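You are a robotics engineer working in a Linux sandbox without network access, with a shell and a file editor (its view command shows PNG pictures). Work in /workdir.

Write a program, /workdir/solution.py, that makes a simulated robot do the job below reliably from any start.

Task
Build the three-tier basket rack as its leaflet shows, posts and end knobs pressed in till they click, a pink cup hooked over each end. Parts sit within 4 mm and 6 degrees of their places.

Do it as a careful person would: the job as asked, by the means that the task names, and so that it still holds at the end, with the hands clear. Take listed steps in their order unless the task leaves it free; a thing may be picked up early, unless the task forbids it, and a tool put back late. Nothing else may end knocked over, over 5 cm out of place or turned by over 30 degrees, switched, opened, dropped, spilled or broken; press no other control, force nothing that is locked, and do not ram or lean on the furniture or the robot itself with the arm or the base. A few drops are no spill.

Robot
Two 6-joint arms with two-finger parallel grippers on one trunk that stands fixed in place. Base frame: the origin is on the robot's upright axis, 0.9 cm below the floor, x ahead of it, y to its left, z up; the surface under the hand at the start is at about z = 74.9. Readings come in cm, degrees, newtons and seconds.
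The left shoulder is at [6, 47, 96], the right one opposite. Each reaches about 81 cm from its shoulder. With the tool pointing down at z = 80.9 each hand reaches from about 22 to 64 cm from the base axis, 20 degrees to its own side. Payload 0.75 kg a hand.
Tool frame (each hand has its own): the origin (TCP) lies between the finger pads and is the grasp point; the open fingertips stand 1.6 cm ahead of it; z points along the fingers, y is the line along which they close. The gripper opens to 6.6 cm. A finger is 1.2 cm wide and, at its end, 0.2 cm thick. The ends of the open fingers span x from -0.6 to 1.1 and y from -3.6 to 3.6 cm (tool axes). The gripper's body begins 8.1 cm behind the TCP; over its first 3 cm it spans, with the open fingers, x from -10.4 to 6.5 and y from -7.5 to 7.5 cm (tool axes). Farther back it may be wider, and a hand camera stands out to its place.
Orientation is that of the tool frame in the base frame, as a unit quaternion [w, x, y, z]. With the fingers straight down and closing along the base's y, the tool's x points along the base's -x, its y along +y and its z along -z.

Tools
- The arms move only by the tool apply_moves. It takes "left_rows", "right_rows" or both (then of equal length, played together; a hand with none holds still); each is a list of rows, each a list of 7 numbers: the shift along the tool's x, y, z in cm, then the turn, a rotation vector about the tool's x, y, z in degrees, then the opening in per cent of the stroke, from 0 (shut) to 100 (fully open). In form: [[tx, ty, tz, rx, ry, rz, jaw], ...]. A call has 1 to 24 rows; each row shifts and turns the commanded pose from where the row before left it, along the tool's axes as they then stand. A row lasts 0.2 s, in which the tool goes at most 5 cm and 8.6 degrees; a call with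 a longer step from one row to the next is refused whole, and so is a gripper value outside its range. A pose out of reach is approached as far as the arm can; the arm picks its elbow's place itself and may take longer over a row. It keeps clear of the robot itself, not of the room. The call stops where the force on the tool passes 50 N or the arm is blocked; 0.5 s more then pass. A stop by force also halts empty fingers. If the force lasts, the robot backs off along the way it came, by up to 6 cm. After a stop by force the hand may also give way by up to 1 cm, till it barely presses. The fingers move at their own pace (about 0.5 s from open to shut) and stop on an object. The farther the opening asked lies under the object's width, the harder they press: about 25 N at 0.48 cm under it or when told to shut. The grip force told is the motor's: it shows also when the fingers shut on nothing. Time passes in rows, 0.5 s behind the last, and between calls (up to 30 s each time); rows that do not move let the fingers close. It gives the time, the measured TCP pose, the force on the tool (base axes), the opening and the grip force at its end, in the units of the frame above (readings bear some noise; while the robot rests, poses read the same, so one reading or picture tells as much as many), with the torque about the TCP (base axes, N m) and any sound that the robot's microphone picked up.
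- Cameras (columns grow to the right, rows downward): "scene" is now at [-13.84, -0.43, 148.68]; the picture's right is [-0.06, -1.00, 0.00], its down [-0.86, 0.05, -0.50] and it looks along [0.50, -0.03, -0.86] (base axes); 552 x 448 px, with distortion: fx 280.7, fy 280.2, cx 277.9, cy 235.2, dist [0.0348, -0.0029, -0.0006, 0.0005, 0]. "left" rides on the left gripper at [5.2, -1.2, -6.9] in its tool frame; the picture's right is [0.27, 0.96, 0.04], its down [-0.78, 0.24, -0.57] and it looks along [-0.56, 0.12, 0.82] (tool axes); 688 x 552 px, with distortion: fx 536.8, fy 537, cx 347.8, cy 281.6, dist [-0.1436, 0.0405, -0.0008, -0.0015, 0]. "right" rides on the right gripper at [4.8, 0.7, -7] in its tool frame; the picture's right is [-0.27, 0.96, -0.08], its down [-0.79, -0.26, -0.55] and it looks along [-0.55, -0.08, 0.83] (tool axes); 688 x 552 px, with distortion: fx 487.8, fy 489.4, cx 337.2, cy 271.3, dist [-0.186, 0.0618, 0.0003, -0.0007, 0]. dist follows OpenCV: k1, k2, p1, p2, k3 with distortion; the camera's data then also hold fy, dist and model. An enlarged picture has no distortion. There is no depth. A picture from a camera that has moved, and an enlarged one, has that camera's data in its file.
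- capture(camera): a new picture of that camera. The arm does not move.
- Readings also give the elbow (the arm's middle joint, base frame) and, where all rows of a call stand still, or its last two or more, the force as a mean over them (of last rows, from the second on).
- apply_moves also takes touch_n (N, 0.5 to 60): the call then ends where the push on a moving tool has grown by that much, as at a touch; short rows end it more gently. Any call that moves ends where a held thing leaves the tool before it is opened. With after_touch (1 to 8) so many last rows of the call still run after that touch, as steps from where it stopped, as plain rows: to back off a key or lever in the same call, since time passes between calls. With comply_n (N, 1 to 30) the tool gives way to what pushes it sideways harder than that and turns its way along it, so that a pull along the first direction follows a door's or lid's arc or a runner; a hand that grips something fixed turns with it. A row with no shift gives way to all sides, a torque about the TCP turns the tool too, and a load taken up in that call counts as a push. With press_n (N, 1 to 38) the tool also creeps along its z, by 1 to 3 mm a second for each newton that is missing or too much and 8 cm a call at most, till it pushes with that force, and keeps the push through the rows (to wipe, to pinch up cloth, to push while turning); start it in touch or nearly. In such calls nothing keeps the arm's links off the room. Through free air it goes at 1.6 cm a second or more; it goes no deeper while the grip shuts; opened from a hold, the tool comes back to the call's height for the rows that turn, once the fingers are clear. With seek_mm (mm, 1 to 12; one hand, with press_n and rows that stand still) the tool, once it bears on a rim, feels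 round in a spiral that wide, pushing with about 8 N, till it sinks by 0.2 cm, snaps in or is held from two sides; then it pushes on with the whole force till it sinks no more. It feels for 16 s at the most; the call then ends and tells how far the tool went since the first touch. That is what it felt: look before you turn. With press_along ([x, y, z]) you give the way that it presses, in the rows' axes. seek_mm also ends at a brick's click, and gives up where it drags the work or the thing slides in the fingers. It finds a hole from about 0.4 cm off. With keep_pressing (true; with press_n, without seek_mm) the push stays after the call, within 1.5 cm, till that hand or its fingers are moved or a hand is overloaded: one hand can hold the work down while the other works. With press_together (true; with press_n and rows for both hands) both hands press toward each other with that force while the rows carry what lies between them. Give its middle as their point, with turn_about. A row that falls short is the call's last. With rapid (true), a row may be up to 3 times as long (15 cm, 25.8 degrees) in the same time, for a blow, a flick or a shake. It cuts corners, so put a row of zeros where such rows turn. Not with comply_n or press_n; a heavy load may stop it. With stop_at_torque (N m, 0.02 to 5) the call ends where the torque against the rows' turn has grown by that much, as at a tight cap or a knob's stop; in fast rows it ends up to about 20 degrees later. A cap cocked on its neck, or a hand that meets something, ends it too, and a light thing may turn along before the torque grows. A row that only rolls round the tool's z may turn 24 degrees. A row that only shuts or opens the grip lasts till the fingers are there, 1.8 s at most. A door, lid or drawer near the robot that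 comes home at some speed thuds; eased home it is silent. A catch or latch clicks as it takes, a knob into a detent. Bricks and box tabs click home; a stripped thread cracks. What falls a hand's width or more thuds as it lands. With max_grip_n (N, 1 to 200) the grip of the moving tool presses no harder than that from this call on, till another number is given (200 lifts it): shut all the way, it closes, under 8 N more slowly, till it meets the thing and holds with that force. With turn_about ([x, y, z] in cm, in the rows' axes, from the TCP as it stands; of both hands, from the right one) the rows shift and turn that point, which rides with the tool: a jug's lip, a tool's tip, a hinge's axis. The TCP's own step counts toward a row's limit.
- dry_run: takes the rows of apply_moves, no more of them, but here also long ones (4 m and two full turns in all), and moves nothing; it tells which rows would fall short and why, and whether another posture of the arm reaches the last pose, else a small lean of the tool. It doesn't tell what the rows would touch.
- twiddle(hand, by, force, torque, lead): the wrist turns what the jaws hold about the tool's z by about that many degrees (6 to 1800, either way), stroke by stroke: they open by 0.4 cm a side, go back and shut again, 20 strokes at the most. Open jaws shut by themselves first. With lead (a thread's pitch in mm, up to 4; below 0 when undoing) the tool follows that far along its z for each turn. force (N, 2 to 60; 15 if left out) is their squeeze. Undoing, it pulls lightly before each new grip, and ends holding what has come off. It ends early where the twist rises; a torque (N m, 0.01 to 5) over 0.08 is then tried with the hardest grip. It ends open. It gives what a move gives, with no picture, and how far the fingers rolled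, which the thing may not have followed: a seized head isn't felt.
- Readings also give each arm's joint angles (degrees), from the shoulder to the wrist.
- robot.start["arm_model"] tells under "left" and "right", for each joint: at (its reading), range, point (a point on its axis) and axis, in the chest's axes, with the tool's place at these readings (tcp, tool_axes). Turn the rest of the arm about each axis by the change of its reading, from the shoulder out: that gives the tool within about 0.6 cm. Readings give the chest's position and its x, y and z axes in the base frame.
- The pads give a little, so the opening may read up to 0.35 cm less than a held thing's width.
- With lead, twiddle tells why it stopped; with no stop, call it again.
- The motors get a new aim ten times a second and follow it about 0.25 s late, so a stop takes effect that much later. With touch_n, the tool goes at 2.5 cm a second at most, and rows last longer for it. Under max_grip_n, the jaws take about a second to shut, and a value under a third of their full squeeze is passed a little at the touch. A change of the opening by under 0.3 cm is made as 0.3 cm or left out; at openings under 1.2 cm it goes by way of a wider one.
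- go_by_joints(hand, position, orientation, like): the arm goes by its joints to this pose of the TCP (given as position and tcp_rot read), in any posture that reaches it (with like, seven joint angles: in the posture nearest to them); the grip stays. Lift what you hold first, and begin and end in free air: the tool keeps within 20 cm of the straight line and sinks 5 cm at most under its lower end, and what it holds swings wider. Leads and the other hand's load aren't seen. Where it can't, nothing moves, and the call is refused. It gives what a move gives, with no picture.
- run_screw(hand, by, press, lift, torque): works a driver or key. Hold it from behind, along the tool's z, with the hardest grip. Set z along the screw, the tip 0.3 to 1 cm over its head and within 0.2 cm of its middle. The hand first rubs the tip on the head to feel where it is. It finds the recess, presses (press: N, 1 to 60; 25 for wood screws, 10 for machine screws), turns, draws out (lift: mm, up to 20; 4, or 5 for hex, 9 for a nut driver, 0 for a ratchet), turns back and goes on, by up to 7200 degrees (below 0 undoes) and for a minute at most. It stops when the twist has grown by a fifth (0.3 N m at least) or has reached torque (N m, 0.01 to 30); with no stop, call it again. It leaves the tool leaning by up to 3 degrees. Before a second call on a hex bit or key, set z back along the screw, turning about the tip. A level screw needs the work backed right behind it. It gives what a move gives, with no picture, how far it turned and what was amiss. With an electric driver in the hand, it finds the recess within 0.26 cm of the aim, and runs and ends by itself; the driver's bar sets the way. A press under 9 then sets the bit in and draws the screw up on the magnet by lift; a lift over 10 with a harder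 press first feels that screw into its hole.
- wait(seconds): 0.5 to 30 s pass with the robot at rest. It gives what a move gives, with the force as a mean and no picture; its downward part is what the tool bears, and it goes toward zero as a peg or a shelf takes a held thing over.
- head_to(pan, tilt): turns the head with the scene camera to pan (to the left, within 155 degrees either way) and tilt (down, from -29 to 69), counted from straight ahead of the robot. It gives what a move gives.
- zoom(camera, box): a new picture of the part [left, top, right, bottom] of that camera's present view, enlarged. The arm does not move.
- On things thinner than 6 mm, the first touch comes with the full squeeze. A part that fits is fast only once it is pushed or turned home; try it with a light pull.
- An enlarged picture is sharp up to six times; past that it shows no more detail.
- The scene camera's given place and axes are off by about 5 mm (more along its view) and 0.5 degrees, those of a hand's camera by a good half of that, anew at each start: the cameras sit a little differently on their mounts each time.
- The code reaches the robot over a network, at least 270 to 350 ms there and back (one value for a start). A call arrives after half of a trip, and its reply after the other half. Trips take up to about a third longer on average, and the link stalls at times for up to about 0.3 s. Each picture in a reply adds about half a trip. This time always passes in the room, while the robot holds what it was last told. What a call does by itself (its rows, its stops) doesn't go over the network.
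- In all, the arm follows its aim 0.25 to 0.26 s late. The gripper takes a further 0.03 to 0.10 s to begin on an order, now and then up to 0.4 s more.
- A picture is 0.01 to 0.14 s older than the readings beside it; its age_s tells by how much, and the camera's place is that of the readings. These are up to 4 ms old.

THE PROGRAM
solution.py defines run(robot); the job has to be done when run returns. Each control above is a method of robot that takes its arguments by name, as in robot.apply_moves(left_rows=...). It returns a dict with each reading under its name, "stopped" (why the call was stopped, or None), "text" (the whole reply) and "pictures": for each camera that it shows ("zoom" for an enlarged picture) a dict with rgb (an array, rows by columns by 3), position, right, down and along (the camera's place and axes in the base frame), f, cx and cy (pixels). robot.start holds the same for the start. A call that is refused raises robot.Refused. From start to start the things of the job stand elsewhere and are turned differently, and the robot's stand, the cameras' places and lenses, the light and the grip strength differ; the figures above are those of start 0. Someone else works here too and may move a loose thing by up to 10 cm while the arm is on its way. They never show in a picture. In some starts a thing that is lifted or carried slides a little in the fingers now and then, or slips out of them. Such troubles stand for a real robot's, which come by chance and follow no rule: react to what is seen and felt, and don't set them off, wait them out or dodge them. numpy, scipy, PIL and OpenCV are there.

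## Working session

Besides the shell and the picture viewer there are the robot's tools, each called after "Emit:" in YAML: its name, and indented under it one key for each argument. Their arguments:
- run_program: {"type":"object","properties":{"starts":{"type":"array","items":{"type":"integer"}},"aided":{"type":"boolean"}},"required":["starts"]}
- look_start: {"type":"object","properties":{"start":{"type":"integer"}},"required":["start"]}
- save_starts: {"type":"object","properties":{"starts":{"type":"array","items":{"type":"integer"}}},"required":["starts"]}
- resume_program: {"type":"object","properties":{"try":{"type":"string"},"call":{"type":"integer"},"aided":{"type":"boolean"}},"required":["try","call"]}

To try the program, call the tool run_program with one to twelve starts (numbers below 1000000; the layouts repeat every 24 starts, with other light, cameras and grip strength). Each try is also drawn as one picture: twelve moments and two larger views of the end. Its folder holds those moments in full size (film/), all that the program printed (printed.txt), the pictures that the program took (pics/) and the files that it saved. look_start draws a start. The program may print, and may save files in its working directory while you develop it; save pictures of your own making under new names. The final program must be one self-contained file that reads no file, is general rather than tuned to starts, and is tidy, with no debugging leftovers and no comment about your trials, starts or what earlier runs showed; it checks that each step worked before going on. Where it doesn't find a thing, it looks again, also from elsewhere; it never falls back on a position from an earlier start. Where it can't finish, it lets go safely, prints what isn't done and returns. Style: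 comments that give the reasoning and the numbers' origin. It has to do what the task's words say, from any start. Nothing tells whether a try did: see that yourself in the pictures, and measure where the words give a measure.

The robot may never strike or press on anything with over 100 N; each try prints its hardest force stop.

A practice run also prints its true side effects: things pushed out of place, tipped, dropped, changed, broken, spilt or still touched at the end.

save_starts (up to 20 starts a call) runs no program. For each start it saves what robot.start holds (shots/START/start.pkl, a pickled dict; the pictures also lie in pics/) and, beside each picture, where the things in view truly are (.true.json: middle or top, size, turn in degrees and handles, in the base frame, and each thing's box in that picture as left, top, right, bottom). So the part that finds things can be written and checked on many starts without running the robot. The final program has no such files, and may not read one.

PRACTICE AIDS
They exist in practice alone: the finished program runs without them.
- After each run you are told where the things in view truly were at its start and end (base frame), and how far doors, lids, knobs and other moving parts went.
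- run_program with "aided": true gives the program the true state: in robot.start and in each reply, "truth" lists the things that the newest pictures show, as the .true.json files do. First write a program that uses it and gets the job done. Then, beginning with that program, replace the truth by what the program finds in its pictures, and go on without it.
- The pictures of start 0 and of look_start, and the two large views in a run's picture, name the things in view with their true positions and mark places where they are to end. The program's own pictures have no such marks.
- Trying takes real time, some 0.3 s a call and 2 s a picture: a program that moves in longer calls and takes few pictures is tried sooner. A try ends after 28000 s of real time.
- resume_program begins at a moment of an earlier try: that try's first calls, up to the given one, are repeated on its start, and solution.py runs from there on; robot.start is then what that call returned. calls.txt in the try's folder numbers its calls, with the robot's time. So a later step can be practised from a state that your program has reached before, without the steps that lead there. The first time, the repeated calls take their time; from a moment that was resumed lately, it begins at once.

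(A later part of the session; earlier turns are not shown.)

```bash
cd /workdir && cat src/50_bench.py
```

```text
# ----------------------------------------------------------------------------
# The bench: what stands on it, and how the arms get about without touching it.
# ----------------------------------------------------------------------------

KIT = {"purple": 1, "green": 1, "blue": 1, "cup": 2, "divider": 4, "long post": 4, "short post": 4, "knob": 4}
MAT = 1.0  # the thickness of the mat that the kit is laid out on
# The robot's own platform, as the hand cameras show it.
PLATFORM = Convex(corners((-20, 17.4), (-70, 70), (60, 83.3)))


class Bench:
    def __init__(self, link):
        self.link = link
        self.arms = [Arm(link, side) for side in ("left", "right")]
        self.things, self.fences, self.holders = [], [], []
        self.scale, self.table = 1.0, SURFACE - MAT
        self.head = self.mat = self.mat_edge = self.table_edge = None
        self.size_flaw, self.calibration = Flaws([0.04]), []
        self.last_seen = dict.fromkeys(KIT, np.array([45, 0, SURFACE]))
        self.misgivings = []  # poses of the tools at which something went wrong
        self.dice = np.random.default_rng(0)

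    def loose(self, *kinds):
        return [t for t in self.things if t.parent is None and not t.fitted and t.shape.kind in (kinds or KIT)]

    def ground(self, x, y):
        """The height at which a thing would rest: on the table, the mat or a basket's floor."""
        on_mat = self.mat is None or self.mat.distance(np.array([x, y, self.table + MAT / 2])) < 0
        floors = [t.world[2, 3] - Basket.DEPTH * self.scale for t in self.things if isinstance(t.shape, Basket)
                  and (abs(put(inv(t.world), [x, y, t.world[2, 3]]))[:2] < t.shape.sockets[0, :2]).all()]
        return max(floors + [self.table + MAT * on_mat])

    def within_work(self, point):
        """Parts lie on the mat, before it or close beside it; what lies farther out belongs to other work."""
        x, y, _ = put(inv(self.mat_edge), point)
        ends = put(inv(self.mat_edge), self.mat.points)[:, 1]
        return x < 40 and ends.min() - 14 < y < ends.max() + 11

    # --- getting to know the robot and the place

    def prepare(self):
        for arm in self.arms:
            self.find_camera(arm)
        self.head = Head(self.link)
        self.find_baskets()
        # Till the small parts are known, the arms stay above the tallest of them.
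        self.holders = [Convex(corners((20, 75), (-55, 45), (self.table, self.table + 10)))]
        self.fence_in()
        self.calibrate(list(self.things), 7)
        self.table = self.things[0].T[2, 3] - self.things[0].shape.height - MAT
        picture = self.head.survey()
        self.find_mat(picture)
        self.find_table_edge()
        self.take_stock(picture)
        self.fence_in()
        self.look_closer()

    def find_camera(self, arm):
        """Parks the arm, and on the way finds how its camera really sits, from the fingers' outlines."""
        arm.resync()
        pictures = [arm.picture()]
        for aims in np.array_split(arm.sweep([arm.aim, arm.home]), 3):
            arm.play(aims, STROKE)
            pictures.append(arm.picture())
        arm.tool.expect(arm.tool.T)
        locate([Sight(picture, arm.tool) for picture in pictures], 0.8)
        arm.camera.expect(arm.camera.T)

    def find_baskets(self):
        """Finds the baskets, and from the first one's size in the picture that of the kit, roughly."""
        picture = self.head.overview()
        for kind in Basket.COLOURS:
            for factor in (1.0, 0.95, 1.05):
                shape = Basket(kind, self.scale * factor)
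                basket, _ = next(self.head.search(picture, shape, lambda: self.things, CELLS, self.ground), (None, 0))
                if basket:
                    break
            else:
                raise Setback(f"the {kind} basket is nowhere to be seen")
            eye = self.head.view.T[:3, 3]
            # The first basket stands well within the mat, so it tells the cameras what is level.
            lean = 2.0 if self.things else 0.03
            basket.expect(pose(basket.T[:3, 3]) @ spun(heading(basket.T[:3, 0])), [4, 4, 4, lean, lean, 3])
            sights = [Sight(self.head.zoom([basket]), basket)]
            locate(sights, 2.0)
            if not self.things:
                factor = (eye[2] - SURFACE) / (eye[2] - basket.T[2, 3] + basket.shape.height)
                self.scale = basket.shape.scale * factor
                basket.shape, basket.T[:3, 3] = Basket(kind, self.scale), eye + factor * (basket.T[:3, 3] - eye)
                refine(sights)
            print(kind, basket.T[:3, 3], round(support(sights), 2), self.scale)  # DEV
            self.things.append(basket)

    def calibrate(self, baskets, views):
        """Fits the errors of both arms and of the scene camera to views of the baskets."""
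        head = self.head.view
        # The task gives the scene camera's error as about 5 mm, more along its view, and 0.5 degrees.
        head.expect(head.T, [0.5, 0.5, 0.8, 0.5, 0.5, 0.5])
        for basket in baskets:
            sights = [Sight(self.head.zoom([basket]), basket)]
            refine(sights)
            self.keep_for_calibration(sights)
        for arm in self.arms:
            poses = self.viewpoints(arm, [basket.T[:3, 3] for basket in baskets], (20, 36), 60)
            lacking = views
            for _ in range(min(2 * views, len(poses))):
                # Next comes the pose that the arm is least sure of.
                effects = [arm.flaw_effects(T) / PLAY[:, None] for T in poses]
                self.travel(arm, poses.pop(np.argmax([np.trace(H @ arm.flaws.cov @ H.T) for H in effects])), STROKE)
                picture, effects = arm.picture(), arm.flaw_effects(arm.reading())
                arm.tool.expect(arm.tool.T, effects @ arm.flaws.cov @ effects.T + np.diag(PLAY ** 2))
                sights = [s for s in (Sight(picture, basket, [arm.tool]) for basket in baskets) if s.draw() > 60]
                locate(sights, 2.5)
                print(arm.side, 'cal', gap(arm.tool.prior, arm.tool.T), [round(s.support, 2) for s in sights], round(self.scale, 4))  # DEV
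                sights = [sight for sight in sights if sight.support > 0.7]
                if sum(sight.count for sight in sights) > 150:
                    self.keep_for_calibration(sights, arm)
                    lacking -= 1
                arm.refresh()
                if not lacking:
                    break
            if lacking > views / 3:
                raise Setback(f"the {arm.side} hand's camera does not make out the baskets")
        head.expect(head.T)
        # The baskets will move; the kept pictures go on showing copies that stay.
        for basket in baskets:
            twin = copy.copy(basket)
            for sight in self.calibration:
                sight.thing = twin if sight.thing is basket else sight.thing
            basket.expect(basket.T)
        self.park()

    def keep_for_calibration(self, sights, arm=None):
        """Hangs a picture on the errors that are sought, and fits all such pictures anew.

        Pictures cannot tell a larger kit from nearer cameras, but the arms' known
        steps can: so the kit's size enters as a stretch of all the cameras' places.
        """
        picture, centre = sights[0].picture, np.array([45, 0, SURFACE])
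        W = picture.world
        stretch = np.r_[(W[:3, 3] - centre) @ W[:3, :3], 0, 0, 0][:, None]
        if arm is None:
            picture.parent = Flawed(pose(), self.size_flaw, stretch, self.head.view)
        else:
            tool = Frame(pose(), PLAY, Flawed(arm.reading(), arm.flaws, arm.flaw_effects(arm.reading())))
            picture.parent = Flawed(arm.camera.T, self.size_flaw, stretch, tool)
            tool.T = inv(tool.parent.T) @ W @ inv(picture.parent.T)
        self.calibration += sights
        adjust(self.calibration, 1.5, rounds=2)
        factor = 1 / (1 + self.size_flaw.values[0])
        self.scale *= factor
        self.size_flaw.values[:] = 0
        for sight in self.calibration:
            sight.points = sight.points * factor
        for thing in dict.fromkeys([sight.thing for sight in self.calibration] + self.things):
            thing.shape = shape_of(thing.shape.kind, self.scale)
            thing.T[:3, 3] = centre + factor * (thing.T[:3, 3] - centre)
        for each in self.arms:
            each.refresh()

    def find_verge(self, pictures, x, length):
        """The straight edge near x where the table meets something dark: the mat beyond it, or the drop before it."""
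        facing = 0 if x > 28 else 180
        verge = Thing(Verge(length), pose([x, 0, self.table]) @ spun(facing), [8, 0.01, 0.01, 0.01, 0.01, 8])
        sights = self.sights(pictures, [verge])
        for sight in sights:
            sight.slide(8, [verge.T @ spun(yaw) for yaw in np.arange(-9, 9.1, 0.4)])
        adjust(sights, 200.0)
        refine(sights)
        print('verge', verge.T[:3, 3], heading(verge.T[:3, 0]), [(round(s.support, 2), s.count) for s in sights])  # DEV
        return verge.T @ spun(facing) if support(sights) > 0.5 else None

    def find_mat(self, picture):
        self.mat_edge = self.find_verge([picture], 39, 56)
        if self.mat_edge is None:
            raise Setback("the mat's front edge is not to be seen")
        # Its ends lie where the step from bright to dark gives out.
        ys = np.arange(-60, 60, 0.25)
        before, behind = (picture.colours(picture.pixels(put(self.mat_edge, corners([x], ys, [0])))).mean(1)
                          for x in (-0.7, 0.4))
        dark = ys[ndimage.median_filter(behind < 0.65 * before, 9) & (before > 0.6 * self.head.grey.mean())]
        run = max(np.split(dark, np.flatnonzero(np.diff(dark) > 9) + 1), key=len)
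        print('mat ends', run[0], run[-1])  # DEV
        self.mat = Convex(put(self.mat_edge, corners((0, 36), (run[0], run[-1]), (-1, MAT))))

    def find_table_edge(self):
        """The platform hides the table's front edge from the scene camera, so the hands look for it."""
        for arm in self.arms:
            self.travel(arm, pose([25, 12 * arm.sign, 98], turn(-90 * arm.sign * Z) @ DOWN), STROKE)
            picture = arm.picture()
            uv = picture.pixels(corners(range(23, 33), range(-20, 21), [self.table]))
            arm.grey = np.median(picture.colours(uv[picture.shows(uv) & (uv[:, 1] < 0.3 * picture.size[1])]), axis=0)
            if self.table_edge is None:
                self.table_edge = self.find_verge([picture], 19, 36)
        if self.table_edge is None:
            raise Setback("the table's front edge is not to be seen")

    def fence_in(self):
        """Fences keep the arms off all that is not of the kit: the leaflet, and whatever stands around."""
        z = self.table
        outlines = [put(t.world, t.shape.points) for t in self.things if t.shape.tint is not None or t.sunk]
        leftmost = max(outlines[:3], key=lambda points: points[:, 1].mean())
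        low, high = np.vstack(outlines).min(0), np.vstack(outlines).max(0)
        back, middle = leftmost[:, 0].max() + 0.5, leftmost[:, 1].mean()
        self.fences = [Convex(corners(*ranges)) for ranges in (
            ((0, 130), (-90, 90), (z - 30, z)), ((back, 130), (middle - 30, 90), (z, z + 30)),
            ((high[0] + 4, 130), (-90, 90), (z, z + 26)), ((44, 130), (high[1] + 13, 99), (z, z + 26)),
            ((25, 130), (-99, min(low[1] - 9, -49)), (z, z + 26)), ((0, 130), (-99, min(low[1] - 14, -60)), (z, 150)))]
        self.fences += [PLATFORM] + [self.mat] * (self.mat is not None)

    # --- looking

    def screens(self, picture):
        """All that may hide a thing in the picture; first asked for before the arms move on."""
        if picture.robot is None:
            picture.robot = [Thing(Shape("platform", 1.0, [PLATFORM.points], []), pose())]
            for arm in self.arms:
                limbs = [arm.tool] if arm.camera in picture.chain() else [arm.tool, arm.body, arm.forearm()]
                picture.robot += [Thing(limb.shape, limb.world) for limb in limbs]
        return self.things + picture.robot

    def sights(self, pictures, things):
        out = [Sight(picture, thing, self.screens(picture)) for picture in pictures for thing in things]
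        return [sight for sight in out if sight.draw() >= 10]

    def look_from(self, arm, T):
        self.travel(arm, T, STROKE)
        picture = arm.picture()
        self.screens(picture)
        return picture.detached()

    def viewpoints(self, arm, targets, distances, count):
        """Poses, drawn at random and well clear of things, from which the hand's camera sees a target."""
        view = unit([0.5, 0, 1.2] - arm.camera.T[:3, 3])
        poses = []
        for _ in range(60 * count):
            tip, lean, spin = self.dice.uniform([0, 0, -180], [360, 45, 180])
            R = turn(toward(tip) * lean) @ turn(Z * spin) @ DOWN
            target = targets[self.dice.integers(len(targets))]
            T = pose(target - R @ (arm.camera.T[:3, 3] + view * self.dice.uniform(*distances)), R)
            if (R @ view)[2] < -0.55 and arm.strain(T) < 0.6 and self.clearance(arm, T, STROKE, far=4) >= 4:
                poses.append(T)
                if len(poses) == count:
                    break
        return poses

    def take_stock(self, picture, kinds=tuple(KIT)):
        """Checks the loose things against a picture, and searches it for those that are missing."""
        wood, known = self.head.stain(picture, "wood"), functools.partial(self.screens, picture)
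        for thing in self.loose(*kinds):
            whole, T = Sight(picture, thing).draw(border=-1000), thing.T
            for sight in self.sights([picture], [thing]):
                if len(sight.points) > 0.6 * whole:
                    loosen(thing, 0.5)
                    refine([sight])
                    if merit(sight, self.head.stain(picture, thing.shape.kind), wood) < fair_merit(thing) - 0.15:
                        self.lose(thing)
                    thing.expect(thing.T if norm(gap(T, thing.T)[:3]) > 0.3 else T)
        # What is plain to see is taken first, so that it is known when a hand goes to look at the rest.
        doubtful, cells = {}, [cell for cell in CELLS if self.within_work([*cell, self.table])]
        for kind in filter(self.missing, kinds):
            offers = self.head.search(picture, shape_of(kind, self.scale), known, cells, self.ground)
            offers = (offer for offer in offers if self.within_work(offer[0].middle))
            for thing, worth in offers:
                if worth < 0.65 or not thing.sunk and (thing.shape.tint is None or thing.T[2, 2] < 0.9):
                    doubtful[kind] = itertools.chain([(thing, worth)], offers)
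                    break
                self.admit(thing)
                if not self.missing(kind):
                    break
        if picture.parent is self.head.view:
            self.map_holders(picture, wood)
        for kind, offers in doubtful.items():
            for thing, _ in itertools.islice(offers, self.missing(kind) + 2):
                if self.study(thing, picture):
                    self.admit(thing)
                if not self.missing(kind):
                    break

    def missing(self, kind):
        return KIT[kind] - sum(thing.shape.kind == kind for thing in self.things)

    def admit(self, thing):
        # A divider is the same either way up.
        thing.expect(thing.T @ pose(R=turn(180 * X * (isinstance(thing.shape, Divider) and thing.T[2, 2] < 0))))
        self.things.append(thing)
        self.last_seen[thing.shape.kind] = thing.middle

    def lose(self, thing):
        print('   lost', thing.shape.kind, thing.middle)  # DEV
        self.things.remove(thing)
        self.last_seen[thing.shape.kind] = thing.middle

    def study(self, thing, first):
        """Looks at a doubtful thing from two more sides; tells whether it is there, and finds how it lies."""
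        middle, shape, eyes = thing.middle, thing.shape, [first.world[:3, 3]]
        # Parts that are still missing may stand anywhere, as tall as a long post.
        options = [(arm, T) for arm in self.arms for T in self.viewpoints(arm, [middle], (20, 28), 20)
                   if T[2, 3] > self.table + 16]
        pieces = [piece for other in self.things if other is not thing for piece in other.pieces]
        pictures = [first]

        def novelty(option):
            eye = (option[1] @ option[0].camera.T)[:3, 3]
            points = put(thing.T, shape.cloud[::5])
            seen = 1 - hidden(pieces, eye, points + unit(eye - points), 0.3).mean()
            return seen ** 2 * min(angle(eye - middle, other - middle) for other in eyes)

        for _ in range(2 if options else 0):
            arm, T = max(options, key=novelty)
            options = [option for option in options if option[0] is arm]
            pictures.append(self.look_from(arm, T))
            eyes.append(pictures[-1].T[:3, 3])
        sights = [Sight(picture, thing, self.screens(picture)) for picture in pictures]
        # One outline tells neither which end is which, nor whether the thing lies on another.
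        turns = [thing.T[:3, :3]] + [thing.T[:3, :3] @ turn(180 * X)] * (isinstance(shape, Pegged) and not thing.sunk)
        if shape.kind == "knob" and not thing.sunk:
            turns += [np.eye(3)] + [T[:3, :3] for T in stances(shape)[1][1][::2]]
        best = (0.0, thing.T)
        for nearer in (0, 1.8, -1.2, 3.6):
            for R in turns:
                thing.expect(pose(middle + nearer * unit(eyes[0] - middle) - R @ shape.middle, R))
                loosen(thing, 0.7)
                locate(sights, 1.5, tries=2)
                best = max(best, (support(sights), thing.T), key=lambda fit: fit[0])
            if best[0] > 0.75:
                break
        thing.expect(best[1])
        print('studied', thing.middle, round(angle(thing.T[:3, 2], Z)), round(heading(thing.T[:3, 2])), round(best[0], 2), nearer, len(pictures))  # DEV
        return best[0] > 0.66 and len(pictures) > 1

    def look_around(self):
        """Takes stock with the scene camera, and searches with the hands' cameras for what that does not show."""
        self.park()
        self.take_stock(self.head.survey())
        self.look_closer()

    def look_closer(self):
        spots = list(corners((29, 45, 60), (-36, -18, 0, 16, 32), [self.table + MAT]))
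        spots += [np.array([*self.last_seen[kind][:2], self.table + MAT]) for kind in filter(self.missing, KIT)]
        while spots and any(map(self.missing, KIT)):
            kinds = list(filter(self.missing, KIT))
            spot = spots.pop(np.argmin(norm(spots - self.last_seen[kinds[0]], axis=1)))
            arm = self.arms[int(spot[1] < 0)]
            poses = self.viewpoints(arm, [spot], (30, 44), 25)
            if poses:
                steepest = max(poses, key=lambda T: unit((T @ arm.camera.T)[:3, 3] - spot)[2])
                self.take_stock(self.look_from(arm, steepest), kinds)

    def map_holders(self, picture, wood):
        """A holder stands where wood is seen both at the height of its top and, unless hidden, at its foot."""
        xs, ys = np.arange(30, 66, 0.2), np.arange(-50, 42, 0.2)
        top, foot = (corners(xs, ys, [self.table + MAT + z]) for z in (1.6 * self.scale, 0.3))
        covered = ndimage.binary_dilation(wood | silhouette(picture, self.things), iterations=2)
        seen = [ndimage.map_coordinates(mask, picture.pixels(points).T[::-1], order=0).reshape(len(xs), -1)
                for mask, points in ((wood, top), (covered, foot))]
        mask = ndimage.binary_closing(ndimage.binary_opening(seen[0] & seen[1]), np.ones((3, 3)), iterations=5)
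        self.holders = [Patch(top.reshape(len(xs), -1, 3), mask)] if mask.any() else []

    # --- getting about

    def room(self, balls, ignore=(), far=3.0):
        """The least distance of balls (x, y, z, radius) from all things, up to far."""
        groups = [(balls, self.fences + self.holders)]
        for thing in self.things:
            if thing not in ignore:
                near = balls[norm(balls[:, :3] - thing.middle, axis=1) - balls[:, 3] < thing.shape.radius + far]
                groups += [(near, thing.pieces)] if len(near) else []
        for near, pieces in groups:
            for piece in pieces:
                nearer = near[norm(near[:, :3] - piece.centre, axis=1) - near[:, 3] < piece.radius + far]
                if len(nearer):
                    far = min(far, (piece.distance(nearer[:, :3]) - nearer[:, 3]).min())
                    if far < -1:
                        return far
        return far

    def clearance(self, arm, T, width, ignore=(), far=3.0, loaded=False):
        """The room around the arm at tool pose T, with what it holds if loaded."""
        balls = arm.balls(T, width)
        if loaded and arm.held:
            balls = np.vstack([balls, np.pad(put(T @ arm.held.T, arm.held.shape.cloud), ((0, 0), (0, 1)))])
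        return self.room(balls, [arm.held, *ignore], far)

    def route(self, arm, goal, width):
        """Aims that lead to the goal 4 cm clear of things, but for where the way begins and ends."""
        start = arm.tool.T
        ends = [(T, self.clearance(arm, T, width, far=4, loaded=True)) for T in (start, goal)]

        def above(T, level):
            """T raised to a level, and drawn toward the shoulder as far as that needs."""
            q = np.clip(arm.joints(arm.reading_for(raised(T, level - T[2, 3]))), JOINT_LOW, JOINT_HIGH)
            fold = max(0, 46 - q[2])
            return arm.links(q + [0, -fold / 2, fold, 0, -fold / 2, 0])[0]

        best = (-np.inf, None)
        for level in [0] + [max(arm.aim[2, 3], goal[2, 3]) + more for more in (0, 4, 8, 12, 17, 23, 30)]:
            stops = [above(start, level), above(goal, level)] if level else []
            aims = arm.sweep([arm.aim, *stops, arm.reading_for(goal)])
            spare = 0.0
            for T in arm.trail(aims):
                needed = min([3.9] + [room - 0.7 + 0.4 * max(0, norm((T - end)[:2, 3]) - 2) for end, room in ends])
                spare = min(spare, self.clearance(arm, T, width, far=4, loaded=True) - needed)
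                if spare < best[0]:
                    break
            best = max(best, (spare, aims), key=lambda pair: pair[0])
            if spare >= 0:
                break
        if best[0] < 0: print('   tight route', round(best[0], 2), [round(r, 2) for _, r in ends])  # DEV
        if best[0] < -2:
            raise Setback(f"there is no clear way for the {arm.side} arm")
        return best[1]

    def travel(self, arm, goal, opening=None):
        """One arm works at a time; the other waits at home."""
        if goal is not arm.home:
            self.park(but=arm)
        arm.resync()
        arm.play(self.route(arm, goal, max(arm.width, opening or 0)), opening)

    def park(self, but=None):
        for arm in self.arms:
            if arm is not but and not arm.at_home:
                self.travel(arm, arm.home)

    def best_pose(self, arm, poses, width, ignore=(), bound=np.inf, lift=5.0):
        """The cheapest of the tool's poses, by the arm's ease and the room around it, and its cost."""
        costs = []
        for T in poses:
            cost = arm.strain(T) if T[2, 3] - 9 * T[2, 2] > self.table + 4 else np.inf
            if cost < bound:
                q = arm.joints(T)
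                cost = max(cost, arm.strain(raised(T, lift))) + (q[3] / 160) ** 2 + (q[5] / 400) ** 2
                cost += sum(0.5 for bad in self.misgivings if abs((T - bad)[:3] * [1, 1, 1, 0.12]).max() < 0.4)
            costs.append(cost)
        best = (bound, None)
        for k in np.argsort(costs):
            if costs[k] >= best[0]:
                break
            room = self.clearance(arm, poses[k], width, ignore, far=1.0)
            if room < 0.05:
                continue
            # The robot keeps its hand 7 mm off the platform, going by its uncorrected readings.
            balls = arm.balls(raised(arm.reading_for(poses[k]), -1), width)
            room = min(room, (PLATFORM.distance(balls[:, :3]) - balls[:, 3]).min() - 0.7)
            cost = costs[k] + (1 - room) ** 4
            if room > 0.05 and cost < best[0]:
                # Beyond the fingers the hand's shape is known less well, and it sways more.
                body = self.room(arm.balls(poses[k], width)[len(arm.finger_cloud):], [arm.held, *ignore], 2.5)
                cost += (1 - body / 2.5) ** 2
                best = min(best, (cost, poses[k]), key=lambda pair: pair[0])
        return best
```

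```bash
cd /workdir && cat src/60_handling.py
```

```text
# ----------------------------------------------------------------------------
# Handling: taking a part, setting it into a seat, and pressing it home.
# ----------------------------------------------------------------------------

Plan = collections.namedtuple("Plan", "cost arm pick opening seat")
NO_PLAN = Plan(6.0, None, None, None, None)


class Seat(Frame):
    """Where a part is to go, within the basket that carries it or in the world.

    entry is the height over the seat at which the part first meets it, and
    aside how far the part keeps off sideways (in the seat's axes) till then.
    """

    def __init__(self, T, parent=None, entry=0.0, aside=(0, 0, 0), cost=0.0):
        super().__init__(T, parent=parent)
        self.entry, self.aside, self.cost = entry, aside, cost


def likes(shape, T):
    """All poses in which the shape looks as it does in T."""
    return [T @ spun(degrees) for degrees in shape.turns]


def nearest_like(shape, T, near):
    if isinstance(shape, Pegged):
        return pose(T[:3, 3], swing(near[:3, 2], T[:3, 2]) @ near[:3, :3])
    return min(likes(shape, T), key=lambda like: norm(gap(near, like)[3:]))


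def height_of(thing):
    return put(thing.world, thing.shape.points)[:, 2].max()


class Handler:
    def __init__(self, bench):
        self.bench, self.link = bench, bench.link

    def takings(self, part, bound):
        """Ways to take a part, each with its grip, that cost less than what bound() tells at the time."""
        bench, shape = self.bench, part.shape
        for grip_cost, grip in sorted(shape.grips(), key=lambda pair: pair[0]):
            for arm in bench.arms if grip_cost < bound() else ():
                picks = [T @ grip for T in likes(shape, part.world)]
                best = NO_PLAN._replace(cost=bound())
                for spare in (2.0, 1.3, 0.8):
                    cost, pick = bench.best_pose(arm, picks, shape.girth + spare, bound=best.cost - grip_cost - 0.01)
                    if pick is not None:
                        best = Plan(grip_cost + cost, arm, pick, shape.girth + spare, None)
                if best.arm:
                    yield best, grip

    def plans(self, part, seats):
        """For each seat, the easiest arm and grip that take the part and bring it there."""
        best = [NO_PLAN] * len(seats)
        # A way that is much harder than the easiest is as good as none.
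        for taking, grip in self.takings(part, lambda: min(max(p.cost for p in best), min(p.cost for p in best) + 2)):
            for k, seat in enumerate(seats):
                spent = taking.cost + seat.cost
                cost, place = self.place_pose(taking.arm, part, grip, seat, best[k].cost - spent)
                if place is not None:
                    best[k] = taking._replace(cost=spent + cost, seat=seat)
        return best

    def plan(self, part, seats):
        return min(self.plans(part, seats), key=lambda plan: plan.cost) if seats else NO_PLAN

    def place_pose(self, arm, part, grip, seat, bound=np.inf):
        poses = [T @ grip for T in likes(part.shape, seat.world)] if bound > 0 else []
        return self.bench.best_pose(arm, poses, part.shape.girth + 0.9, [part], bound, seat.entry + 2)

    # --- looking

    def look(self, arm, *things):
        return [arm.picture(), self.bench.head.zoom([thing for thing in things if thing])]

    def follow_held(self, pictures, part):
        """Fits a held part in the fingers; tells whether it is seen there."""
        # The pads centre and square a part across them; along them it may slide and swing.
        M = np.kron(np.eye(2), part.T[:3, :3].T)
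        M[:3, 3:] = part.T[:3, :3].T @ np.radians(np.cross(np.eye(3), part.T[:3, 3]).T)
        best, before = (0.55, None), part.T
        for slack in (1, 4):
            part.expect(before, M @ np.diag(np.square(slack * np.array([0.3, 0.08, 0.3, 1.5, 3, 1.5]))) @ M.T)
            sights = self.bench.sights(pictures, [part])
            locate(sights, 1 + slack / 2)
            print('   held', gap(part.prior, part.T), [(round(s.support, 2), s.count) for s in sights])  # DEV
            best = max(best, (support(sights) - 0.02 * slack, part.T), key=lambda fit: fit[0])
            if best[0] > 0.72:
                break
        part.expect(before if best[1] is None else best[1])
        return best[1] is not None

    def follow_rack(self, pictures, top):
        """Fits the rack, which slides a little as it is worked on, by its top basket; tells whether that is seen."""
        if top is None:
            return True
        root = top.chain()[-1]
        root.expect(root.T, [0.3, 0.3, 0.02, 0.03, 0.03, 1.5])
        sights = self.bench.sights(pictures, [top])
        locate(sights, 1.5, enough=0.8)
        print('   rack', gap(root.prior, root.T)[[0, 1, 5]], [(round(s.support, 2), s.count) for s in sights])  # DEV
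        seen = support(sights) > 0.6 and sum(sight.count for sight in sights) > 80
        root.expect(root.T if seen else root.prior)
        return seen

    # --- taking

    def grasp(self, part, plan):
        """Looks at the part again from just above, and shuts the fingers on it."""
        bench, arm, shape = self.bench, plan.arm, part.shape
        grip = inv(part.world) @ plan.pick
        clear = height_of(part) - plan.pick[2, 3] + 2.2
        bench.travel(arm, self.over(arm, plan.pick, clear + 5), plan.opening)
        arm.steer(self.over(arm, plan.pick, clear + 1))
        self.look_at_resting(arm, part)
        pick = nearest_like(shape, part.T, plan.pick @ inv(grip)) @ grip
        if bench.clearance(arm, pick, plan.opening) < -0.1:
            raise Setback(f"there is no room to take the {shape.kind} as it lies")
        arm.steer(raised(pick, clear - 0.2))
        for height in (clear / 2, 0.5, 0, 0):
            miss = (arm.tool.T - pick)[:3, 3]
            if norm(miss[:2]) > 0.15 or miss[2] > 0.12:
                arm.steer(raised(pick, min(height, miss[2])))
        print('   at pick', (arm.tool.T - pick)[:3, 3], gap(pick, arm.tool.T)[3:], arm.force)  # DEV
        if norm((arm.tool.T - pick)[:3, 3]) > 0.6:
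            raise Setback(f"the fingers do not get round the {shape.kind}")
        arm.play([], 0, rest=3)
        print('   shut', arm.width, round(shape.girth, 2))  # DEV
        if not self.grips_on(arm, shape):
            raise Setback(f"the fingers missed the {shape.kind}")

    def look_at_resting(self, arm, part):
        bench = self.bench
        mates = [t for t in bench.loose() if t.sunk and part.sunk and type(t.shape) is type(part.shape)
                 and t is not part and norm(t.middle - part.middle) < 18]
        pictures = self.look(arm, part, *mates)
        for thing in [part] + mates:
            loosen(thing, 0.4)
            sights = bench.sights(pictures, [thing])
            locate(sights, 1.0, tries=6 if thing is part else 2)
            seen = support(sights) > (0.6 if thing is part else 0.75)
            if thing is part: print('   seen', thing.middle - put(thing.prior, thing.shape.middle), gap(thing.prior, thing.T)[3:], [(round(s.support, 2), s.count) for s in sights])  # DEV
            thing.expect(thing.T if seen else thing.prior)
            if thing is part and not seen:
                bench.lose(part)
                raise Setback(f"the {part.shape.kind} is not where it was")

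    @staticmethod
    def grips_on(arm, shape):
        """The pads give by up to 3.5 mm, by less on thin walls."""
        return max(0.25 * shape.girth, shape.girth - 0.45) < arm.width < shape.girth + 0.45

    @staticmethod
    def over(arm, T, height):
        """T raised by height, or as far as the arm reaches."""
        while height > 0 and arm.stretch(arm.reading_for(raised(T, height))) > WRIST_REACH:
            height -= 0.5
        return raised(T, height)

    def take(self, part, plan):
        arm = plan.arm
        print(f'TAKE {part.shape.kind} t={self.link.state["time"]} {arm.side} cost {plan.cost:.2f} open {plan.opening:.1f} tilt {angle(plan.pick[:3, 2], -Z):.0f}', part.middle, '->', plan.seat.world[:3, 3], arm.joints(plan.pick).round())  # DEV
        self.grasp(part, plan)
        part.origin = Seat(part.T, entry=1.5 * part.sunk)
        part.expect(inv(arm.tool.T) @ part.T)
        part.parent, part.sunk, arm.held = arm.tool, False, part
        start = arm.tool.T
        arm.steer(raised(start, 2.0), pace=0.4)
        print('   lifted', (arm.tool.T - start)[:3, 3], gap(start, arm.tool.T)[3:], arm.force)  # DEV
        arm.steer(self.over(arm, start, 7.0))
        if not self.grips_on(arm, part.shape):
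            raise Setback(f"the {part.shape.kind} slipped out of the fingers")

    # --- placing

    def seat_pose(self, arm, seat, height=0.0, aside=False):
        """The tool's pose with the held part so high over its seat."""
        part = arm.held
        target = nearest_like(part.shape, seat.world @ pose(np.multiply(seat.aside, aside)), part.world)
        return raised(target, height) @ inv(part.T)

    def misfit(self, arm, seat):
        """How far sideways the held part's lowest points lie off their places, and how high it is."""
        part = arm.held
        target = nearest_like(part.shape, seat.world, part.world)
        heights = put(target, part.shape.points)[:, 2]
        feet = part.shape.points[heights < heights.min() + 0.3]
        off = put(part.world, feet) - put(target, feet)
        return norm(off[:, :2], axis=1).max(), off[:, 2].mean(), feet.mean(0)

    def approach(self, arm, seat, height):
        """Steers the held part's foot to a height over the seat; a slight lean is left alone."""
        goal = self.seat_pose(arm, seat, height)
        foot = put(arm.held.T, self.misfit(arm, seat)[2])
        lean = np.clip(gap(goal, arm.tool.T)[3:], -0.25, 0.25)
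        arm.steer(goal @ pose(foot, turn(lean)) @ pose(-foot), pace=0.5)

    def bring(self, arm, seat):
        """Carries the held part to a little over its seat."""
        part = arm.held
        place = self.place_pose(arm, part, inv(part.T), seat)[1]
        if place is None:
            raise Setback(f"the {part.shape.kind} cannot be set in as it is held")
        self.bench.travel(arm, self.over(arm, pose(seat.world[:3, :3] @ seat.aside * 4) @ place, seat.entry + 5))

    def take_aim(self, arm, seat):
        """Looks at the held part and at the rack; if that has gone, it searches for it and comes back."""
        pictures = self.look(arm, arm.held, seat.parent)
        if not self.grips_on(arm, arm.held.shape) or not self.follow_held(pictures, arm.held):
            raise Setback(f"the {arm.held.shape.kind} is not seen in the fingers")
        if not self.follow_rack(pictures, seat.parent):
            here = inv(seat.world) @ arm.tool.T
            arm.steer(self.over(arm, arm.tool.T, 4))
            self.find_rack(seat.parent)
            self.bench.travel(arm, self.over(arm, seat.world @ here, 4))
            arm.steer(seat.world @ here)

    def find_rack(self, top):
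        """Searches for the rack by its top basket."""
        bench, root = self.bench, top.chain()[-1]
        bench.park()
        if self.follow_rack([bench.head.zoom([top])], top):
            return
        foot = top.world[2, 3] - top.shape.height
        found, _ = next(bench.head.search(bench.head.overview(), top.shape, list, CELLS, lambda *_: foot), (None, 0))
        if not found:
            raise Setback("the rack is not seen")
        T = nearest_like(top.shape, found.T, top.world) @ inv(top.world) @ root.T
        root.expect(pose([*T[:2, 3], root.T[2, 3]]) @ spun(heading(T[:3, 0])))

    def insert(self, arm, seat):
        """Lowers the held part into its seat; where it lands on a rim, it lifts it and aims anew."""
        part = arm.held
        tolerance = 0.3 if not seat.entry else 0.16 if isinstance(part.shape, (Basket, Cup)) else 0.09
        self.take_aim(arm, seat)
        for _ in range(6):
            arm.steer(self.seat_pose(arm, seat, seat.entry + 1.3, aside=True))
            if seat.entry:
                self.take_aim(arm, seat)
            for step in range(7):
                off, height, _ = self.misfit(arm, seat)
                if step and (off < tolerance and height < seat.entry + 0.65 or height < seat.entry + 0.1):
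                    break
                self.approach(arm, seat, min(seat.entry + (0.4 if step else 0.75), height - 0.06))
            print('   aligned', step, np.round(self.misfit(arm, seat)[:2], 2), round(arm.lead, 2), arm.force)  # DEV
            if self.lower(arm, seat):
                return
            arm.steer(self.seat_pose(arm, seat, seat.entry + 2.3), pace=0.5)
        raise Setback(f"the {part.shape.kind} does not go into its seat")

    def lower(self, arm, seat):
        """Goes down till the part bears on something with a few newtons; tells whether it is in its seat then."""
        free_lead, free_force = arm.lead, arm.force[2]
        height = self.misfit(arm, seat)[1]
        for _ in range(20):
            inside = height < seat.entry - 0.4
            step = np.clip(height - 0.15, 0.3, 1.0) if inside else 0.45
            self.approach(arm, seat, height - step)
            before, height = height, self.misfit(arm, seat)[1]
            print('     down', np.round(self.misfit(arm, seat)[:2], 2), round(arm.lead - free_lead, 2), round(arm.force[2] - free_force, 1), self.link.clicks)  # DEV
            if before - height < step / 2 and (arm.force[2] - free_force > 4 or free_lead - arm.lead > 1.8):
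                break
            # A seat that guides the part lets it drop the last bit by itself; pushing would only shift the rack.
            if height < (0.27 if seat.entry else -1.0):
                break
        return height < 0.7

    def let_go(self, arm):
        """Opens as far as there is room, and rises clear of the part."""
        bench, start, part = self.bench, arm.tool.T, arm.held
        widths = [part.shape.girth + spare for spare in (2.0, 1.4, 0.9)]
        rooms = [bench.clearance(arm, start, width, far=0.3) for width in widths]
        arm.play([], next(w for w, room in zip(widths, rooms) if room > rooms[-1] - 0.05), rest=3)
        part.expect(part.world)
        part.parent = arm.held = None
        clear = height_of(part) - start[2, 3] + 2.2
        arm.steer(self.over(arm, start, clear), pace=0.7)
        arm.steer(self.over(arm, start, clear + 3))

    def sits(self, arm, part, seat, limits):
        """Whether the part lies within limits (cm, degrees) of its seat; if it seems not to, other views decide."""
        def off():
            error = gap(nearest_like(part.shape, seat.world, part.world), part.world)
            # The cameras look down and tell heights least well, and no part can lie below its seat.
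            return np.array([norm([*error[:2], max(error[2] - 0.15, 0)]), norm(error[3:])])

        bench, pictures = self.bench, self.look(arm, part, seat.parent)
        self.follow_rack(pictures, seat.parent)
        loosen(part, 0.3)
        sights = bench.sights(pictures, [part])
        locate(sights, 1.0)
        seen = support(sights) > 0.6
        part.expect(part.T if seen else part.prior)
        print('   seated', gap(nearest_like(part.shape, seat.world, part.world), part.world), [(round(s.support, 2), s.count) for s in sights])  # DEV
        if not seen or (off() > limits).any():
            if not bench.study(part, pictures[1]):
                bench.lose(part)
                return False
        return (off() <= limits).all()

    # --- pressing

    def press(self, part):
        """Presses a post or knob in with shut fingertips, harder step by step; tells whether it clicked.

        Fingers that hold it would slide down onto the socket, and might pull it out again.
        """
        bench, top = self.bench, put(part.world, [0, 0, part.shape.points[:, 2].max()])
        tips = pose([0.5, 0, 1.6])
        poses = [pose(top, turn(Z * yaw) @ turn(Y * tilt) @ DOWN) @ inv(tips)
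                 for tilt in (0, -10, 10) for yaw in range(0, 360, 15)]
        options = [(*bench.best_pose(arm, some, 0, [part]), extra + 0.2 * arm.at_home, arm)
                   for arm in bench.arms for extra, some in ((0, poses[:24]), (0.4, poses[24:]))]
        _, T, _, arm = min(options, key=lambda option: option[0] + option[2])
        if T is None:
            raise Setback(f"the {part.shape.kind} cannot be reached")
        bench.travel(arm, raised(T, 4), 0)
        for height in (1.2, 0.5, 0.3, 0.2):
            if norm((arm.tool.T - T)[:2, 3]) > 0.1 or (arm.tool.T - T)[2, 3] > 0.7:
                arm.steer(raised(T, height))
        clicks, aim = self.link.clicks, arm.aim
        print('   PRESS', arm.side, arm.joints(T).round(), (arm.tool.T - T)[:3, 3])  # DEV
        arm.steer(raised(T, -0.3), pace=0.4)
        # Push fits take up to 28 N. The robot stops at 50 N, and friction adds to what it reads.
        for _ in range(14):
            miss = (arm.tool.T - T)[:3, 3]
            if self.link.clicks > clicks or arm.force[2] > 39 or norm(arm.force) > 43 or norm(miss) > 0.8:
                break
            back = arm.tool.T @ nudge(0.6 * gap(arm.tool.T, T))
            arm.steer(raised(back, arm.tool.T[2, 3] - back[2, 3]), push=4.5)
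            print('     press', (arm.tool.T - T)[:3, 3], round(arm.lead, 2), arm.force, self.link.clicks)  # DEV
        arm.play(between(arm.aim, aim, 1.0))
        arm.steer(raised(T, 4))
        if self.link.clicks <= clicks:
            bench.misgivings.append(T)
        return self.link.clicks > clicks
```

```bash
cd /workdir && cat src/70_building.py; cat exp/sum.sh; cat exp/devlog.py; cat exp/res.py
```

```text
# ----------------------------------------------------------------------------
# Building the rack, step by step as the leaflet shows it.
# ----------------------------------------------------------------------------

# After the purple basket: what is fitted, and to which basket.
LEAFLET = [("divider", "purple"), ("long post", "purple"), ("green", "purple"), ("divider", "green"),
           ("short post", "green"), ("blue", "green"), ("knob", "blue"), ("cup", "blue")]
TRIES = 6


def seats_for(kind, basket):
    s = basket.shape.scale
    if kind == "divider":
        # It stands on the floor, between two ribs on each long wall.
        depth = Basket.DEPTH * s
        return [Seat(pose([x * s, 0, 1.9 * s - depth]) @ spun(90), basket, depth) for x in Basket.SLOTS]
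    if kind == "cup":
        # Outside a short wall, which lies in the middle of the hook's gap.
        return [Seat(spun(end) @ pose([-12.65 * s, 0, -0.07 * s]), basket, 1.5 * s, -0.6 * X) for end in (0, 180)]
    if kind in Basket.COLOURS:
        posts = Pegged.LENGTHS["long post" if kind == "green" else "short post"]
        return [Seat(pose([0, 0, (posts + 4) * s]), basket, 1.4 * s)]
    return [Seat(pose(socket), basket, 1.4 * s) for socket in basket.shape.sockets]


class Builder:
    def __init__(self, robot):
        self.link = Link(robot)
        self.bench = Bench(self.link)
        self.handler = Handler(self.bench)
        self.site = None
        self.baskets = {}
        self.steps = [("purple", None)] + LEAFLET
        self.seats = []

    def build(self):
        self.bench.prepare()
        self.site = self.choose_site()
        self.assemble()

    def assemble(self):
        while self.steps:
            kind, to = self.steps[0]
            if to is None:
                self.persist(self.make_room)
                self.persist(self.set_base)
                self.persist(self.make_room)
            else:
                self.seats = self.seats or seats_for(kind, self.baskets[to])
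                self.persist(self.fit, kind, self.seats)
                self.persist(self.press_home)
            if not self.seats:
                self.steps.pop(0)
        self.bench.park()

    def persist(self, step, *arguments):
        for attempt in range(TRIES):
            try:
                if attempt:
                    self.recover()
                return step(*arguments)
            except Setback as setback:
                print(f"Setback: {setback}")
                self.bench.misgivings += [arm.tool.T for arm in self.bench.arms if not arm.at_home]
                if attempt == TRIES - 1:
                    raise

    def recover(self):
        self.free_hands()
        self.bench.look_around()

    def free_hands(self):
        """Sets down what the hands still hold, and draws them back."""
        bench, handler = self.bench, self.handler
        for arm in bench.arms:
            if arm.held and not handler.grips_on(arm, arm.held.shape):
                bench.lose(arm.held)
                arm.held = None
            if not arm.at_home:
                arm.resync()
                if not arm.held:
                    arm.play([], max(arm.opening, arm.width + 0.8), rest=3)
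                arm.steer(handler.over(arm, arm.tool.T, 6))
            if arm.held:
                self.put_down(arm)
        bench.park()

    def put_down(self, arm):
        handler, part = self.handler, arm.held
        seats = self.rests(part) + [part.origin] if isinstance(part.shape, Pegged) else [part.origin] + self.rests(part)
        seat = next((s for s in seats if handler.place_pose(arm, part, inv(part.T), s)[1] is not None), part.origin)
        handler.bring(arm, seat)
        try:
            handler.insert(arm, seat)
        except Setback:
            handler.lower(arm, seat)
        handler.let_go(arm)
        part.sunk = seat.entry > 0

    # --- the place for the rack

    def choose_site(self):
        """The rack is built on the bare strip before the mat: only there do both arms reach all of it."""
        bench = self.bench
        half = 8.25 * bench.scale
        width = -put(inv(bench.mat_edge), bench.table_edge[:3, 3])[0]
        # Room goes to the mat's side, where the hands work, once the feet stand 2 cm from the
        # table's edge and 3.5 cm from the platform, which would hide them from the scene camera.
        before = max(2, PLATFORM.points[:, 0].max() + 3.5 - bench.table_edge[0, 3])
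        behind = max(0.5, width / 2 - half, width - 2 * half - before)
        site = bench.mat_edge @ pose([-half - behind, 0, 4.8 * bench.scale]) @ spun(90)
        site[:3, 3] += site[:3, 0] * (2 - site[1, 3])
        print('site', site[:3, 3], 'strip', round(width, 1), 'spare', round(width - 2 * half, 1))  # DEV
        return Seat(site)

    def rests(self, part):
        """Places where a part can be set down for a while."""
        bench, shape = self.bench, part.shape
        if isinstance(shape, Cup):
            top = self.baskets["blue"]
            return [Seat(raised(resting(shape, turn(Z * yaw)), -Basket.DEPTH * shape.scale), top) for yaw in range(0, 360, 90)]
        if isinstance(shape, Basket):
            poses = [(0.0, resting(shape, self.site.T[:3, :3]))]
            spots = [(y, 0) for y in (-34, -28, 26, 32)]
        elif isinstance(shape, Pegged):
            poses = [(0.0, resting(shape, np.eye(3)))]
            poses += [(2.0, resting(shape, turn(Z * yaw) @ turn(96 * X))) for yaw in range(0, 360, 45)]
            spots = [(side * y, x) for side in (-1, 1) for y in (25, 31, 37) for x in (-4, 2)]
        else:
            return []
        seats = []
        for spot in spots:
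            at = pose([*put(self.site.T, [*spot, 0])[:2], bench.table])
            crowd = sum(t.shape.kind == shape.kind and t.T[0, 3] < 36 and t.T[1, 3] * np.sign(spot[0]) > 20
                        for t in bench.loose())
            for cost, T in poses:
                cloud = put(raised(at @ T, 2.5), shape.cloud)
                if bench.room(np.pad(cloud, ((0, 0), (0, 1))), [part]) > 1.4 and not any(
                        norm(t.middle - at[:3, 3]) < 5 for t in bench.things if t is not part):
                    seats.append(Seat(at @ T, cost=cost + 0.6 * (crowd >= 2) + abs(spot[0]) / 200))
        return sorted(seats, key=lambda seat: seat.cost)

    def make_room(self):
        """Sets aside the posts and knobs that lie on the site, or that the growing rack would shut off."""
        bench = self.bench
        for kind in ("knob", "short post", "long post"):
            baskets = {"purple": Thing(Basket("purple", bench.scale), self.site.T)}
            future = list(baskets.values())
            for earlier, to in itertools.takewhile(lambda step: step[0] != kind, LEAFLET):
                future += [Thing(shape_of(earlier, bench.scale), seat.world) for seat in seats_for(earlier, baskets[to])]
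                baskets[earlier] = future[-1]
            outline = np.vstack([put(thing.T, thing.shape.points) for thing in future])
            local = put(inv(self.site.T), outline)
            rack = Convex(put(self.site.T, corners(*zip(local.min(0) - 0.7, local.max(0) + 0.7))))
            seats = seats_for(kind, baskets[dict(LEAFLET)[kind]])
            for part in sorted(bench.loose(kind), key=lambda t: t.middle[0]):
                distance = rack.distance(part.middle)
                if distance > 16:
                    continue
                if distance > 3:
                    plan = self.handler.plan(part, seats)
                    bench.fences.append(rack)
                    shut_off = plan.arm is None or (
                        not any(self.handler.takings(part, lambda: 0.9)) if part.T[2, 2] > 0.9
                        else bench.clearance(plan.arm, raised(plan.pick, 3), plan.opening) < 0.5)
                    bench.fences.pop()
                    if not shut_off:
                        continue
                self.set_aside(part)

    def set_aside(self, part):
        plan = self.handler.plan(part, self.rests(part))
        if plan.arm:
            self.carry(part, plan, (1.0, 8))
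        return plan.arm is not None

    def carry(self, part, plan, limits):
        """Tells whether the part has come to lie within limits (cm, degrees) of the plan's seat."""
        handler, arm = self.handler, plan.arm
        self.bench.misgivings.append(plan.pick)
        handler.take(part, plan)
        handler.bring(arm, plan.seat)
        handler.insert(arm, plan.seat)
        handler.let_go(arm)
        self.bench.misgivings.pop()
        return handler.sits(arm, part, plan.seat, limits)

    # --- the steps

    def urgency(self, part):
        """First what lies amiss on the rack, then what lies or leans, then what may topple."""
        def slotted_with(other):
            """The stand's slots are 3.6 apart and hold dividers in line."""
            x, y, _, _, _, yaw = gap(part.T, nearest_like(part.shape, other.T, part.T))
            return abs(x) < 0.3 and abs(wrap(y, 3.6 * part.shape.scale)) < 0.3 and abs(yaw) < 1.2

        free = isinstance(part.shape, Divider) and sum(map(slotted_with, self.bench.loose("divider"))) < 2
        return norm((part.middle - self.site.T[:3, 3])[:2]) < 14 and not part.sunk, part.T[2, 2] < 0.9, free

    def choose(self, kind, seats):
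        """A part of the kind and a plan for it; one that cannot get there in one go is set aside first."""
        for _ in range(4):
            parts = self.bench.loose(kind)
            if not parts:
                raise Setback(f"no {kind} is to be seen")
            # The seats are shared out among all the parts, so that the last one is not left with too hard a one.
            plans = [self.handler.plans(part, seats) for part in parts]
            pairs = zip(*linear_sum_assignment([[plan.cost ** 2 for plan in row] for row in plans]))
            options = [(parts[i], plans[i][j]) for i, j in pairs if plans[i][j].arm]
            if len(parts) > len(seats):
                options = [(part, plan) for part, row in zip(parts, plans) for plan in row if plan.arm]
            if options:
                return max(options, key=lambda option: (self.urgency(option[0]), -option[1].cost))
            if not any(map(self.set_aside, parts)):
                break
        raise Setback(f"no grip brings the {kind} to its place")

    def set_base(self):
        basket, plan = self.choose("purple", [self.site])
        if not self.carry(basket, plan, (1.5, 5)) or angle(basket.T[:3, 2], Z) > 1.5:
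            raise Setback("the purple basket does not stand flat on its site")
        basket.expect(pose(basket.T[:3, 3]) @ spun(heading(basket.T[:3, 0])), [1, 1, 1, 0.03, 0.03, 2])
        self.bench.park()
        self.bench.calibrate([basket], 3)
        self.bench.table = basket.T[2, 3] - basket.shape.height
        basket.fitted = True
        self.baskets["purple"] = basket

    def fit(self, kind, seats):
        part, plan = self.choose(kind, seats)
        seat = plan.seat
        if not self.carry(part, plan, (0.4, 6)):
            raise Setback(f"the {kind} does not sit in its place")
        part.expect(nearest_like(part.shape, seat.T, inv(seat.parent.world) @ part.T))
        part.parent, part.fitted = seat.parent, True
        self.baskets[kind] = part
        seats.remove(seat)

    def press_home(self):
        """Presses the newest posts or knobs till as many have clicked as are fitted."""
        pegged = [t for t in self.bench.things if t.fitted and isinstance(t.shape, Pegged)]
        newest = [t for t in pegged if t.shape.kind == self.steps[0][0]]
        for part in [t for t in newest if not t.clicked] or newest:
            part.clicked = self.link.clicks >= len(pegged) or self.handler.press(part) or part.clicked
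            if not part.clicked:
                self.handler.find_rack(part.parent)
                raise Setback(f"the {part.shape.kind} did not click")


def run(robot):
    builder = Builder(robot)
    try:
        builder.build()
        print("The rack is built.")
    except Setback as setback:
        with contextlib.suppress(Setback):
            builder.free_hands()
        print(f"Given up, since {setback}. Not done: {builder.steps}.")
#!/bin/bash
# sum.sh RUN : the unusual lines of the logs
for d in /workdir/runs/$1*; do echo "== $(basename $d) takes $(grep -c TAKE $d/log.txt)"; grep -E "Setback|Given|REFUSED|HEARD|SHORT|tight|lost|REPRESS|Error|site|built|real ${2:+|$2}" $d/log.txt | cut -c1-${W:-150} | head -${N:-40}; done


# ---- dev only: record all calls, checkpoints
import pickle as _pk, traceback as _tb, time as _tm, io as _io, os as _os
class _Rec:
    def __init__(s,robot):
        s._r=robot; s.start=robot.start; s.Refused=robot.Refused; s.f=open('rec.pkl','wb'); s.n=0; s.dump('start',{},robot.start)
    def dump(s,name,kw,r):
        d=dict(r)
        if d.get('pictures'):
            d['pictures']={k:{**p,'rgb':cv2.imencode('.png',p['rgb'],[cv2.IMWRITE_PNG_COMPRESSION,1])[1]} for k,p in d['pictures'].items()}
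        _pk.dump((name,kw,d),s.f); s.f.flush()
    def __getattr__(s,name):
        def f(**kw):
            s.n+=1
            try: r=getattr(s._r,name)(**kw)
            except s.Refused as e:
                s.dump(name,kw,{'refused':str(e)}); print('   REFUSED',name,str(e)[:200]); raise
            if r.get('heard') and r['heard']!='snap': print('   HEARD',r['heard'])
            s.dump(name,kw,r); return r
        return f
class _P(_pk.Pickler):
    def persistent_id(s,o):
        if isinstance(o,type) and globals().get(o.__name__) is o: return ('g',o.__name__)
        if o is REC: return ('g','REC')
        if o is PLATFORM: return ('g','PLATFORM')
        if isinstance(o,np.ndarray) and o.size>1e5 and o.dtype!=np.float64: return ('none',)
class _U(_pk.Unpickler):
    def persistent_load(s,p): return globals()[p[1]] if p[0]=='g' else None
def _ck(b):
    with open('ck.pkl','ab') as f:
        buf=_io.BytesIO(); _P(buf).dump(b); _pk.dump((REC.n,buf.getvalue()),f)
def _hook(name):
    old=getattr(Builder,name)
    def new(self,*a,**k):
        _ck(self); return old(self,*a,**k)
    setattr(Builder,name,new)
_run=run; _print=print
def print(*a,**k): _print('%4d'%REC.n,*a,**k,flush=True)
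def run(robot):
    global REC
    np.set_printoptions(precision=2,suppress=True,linewidth=200,legacy='1.25')
    REC=_Rec(robot); t0=_tm.time()
    import sys
    out=sys.stdout; sys.stdout=open('log.txt','w')
    for name in ('fit','make_room','set_base','recover'): _hook(name)
    try:
        if '_STATE' in globals():
            import base64,zlib
            b=_U(_io.BytesIO(zlib.decompress(base64.b64decode(_STATE)))).load()
            try: globals().get('resumed',Builder.assemble)(b); print('resumed run done')
            except Setback as e: print('Given up',e)
        else: _run(REC)
    except Exception: _tb.print_exc(file=sys.stdout); _print('CRASH',file=out)
    finally:
        try: REC.zoom(camera='scene',box=[196,160,356,300])
        except Exception: pass
        print('real',round(_tm.time()-t0),'cpu',round(_tm.process_time()))
        sys.stdout.close(); sys.stdout=out; _print(open('log.txt').read()[-120:])
"""res.py run [call] : list checkpoints / append the state at a checkpoint to solution.py"""
import sys,glob,pickle,base64,zlib
run=sorted(glob.glob('/workdir/runs/%s*'%sys.argv[1]))[-1]; f=open(run+'/ck.pkl','rb'); cks={}
while True:
    try: n,b=pickle.load(f); cks[n]=b
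    except EOFError: break
if len(sys.argv)<3: print(list(cks))
else: open('/workdir/solution.py','a').write('\n_STATE=%r\n'%base64.b64encode(zlib.compress(cks[int(sys.argv[2])])))
```

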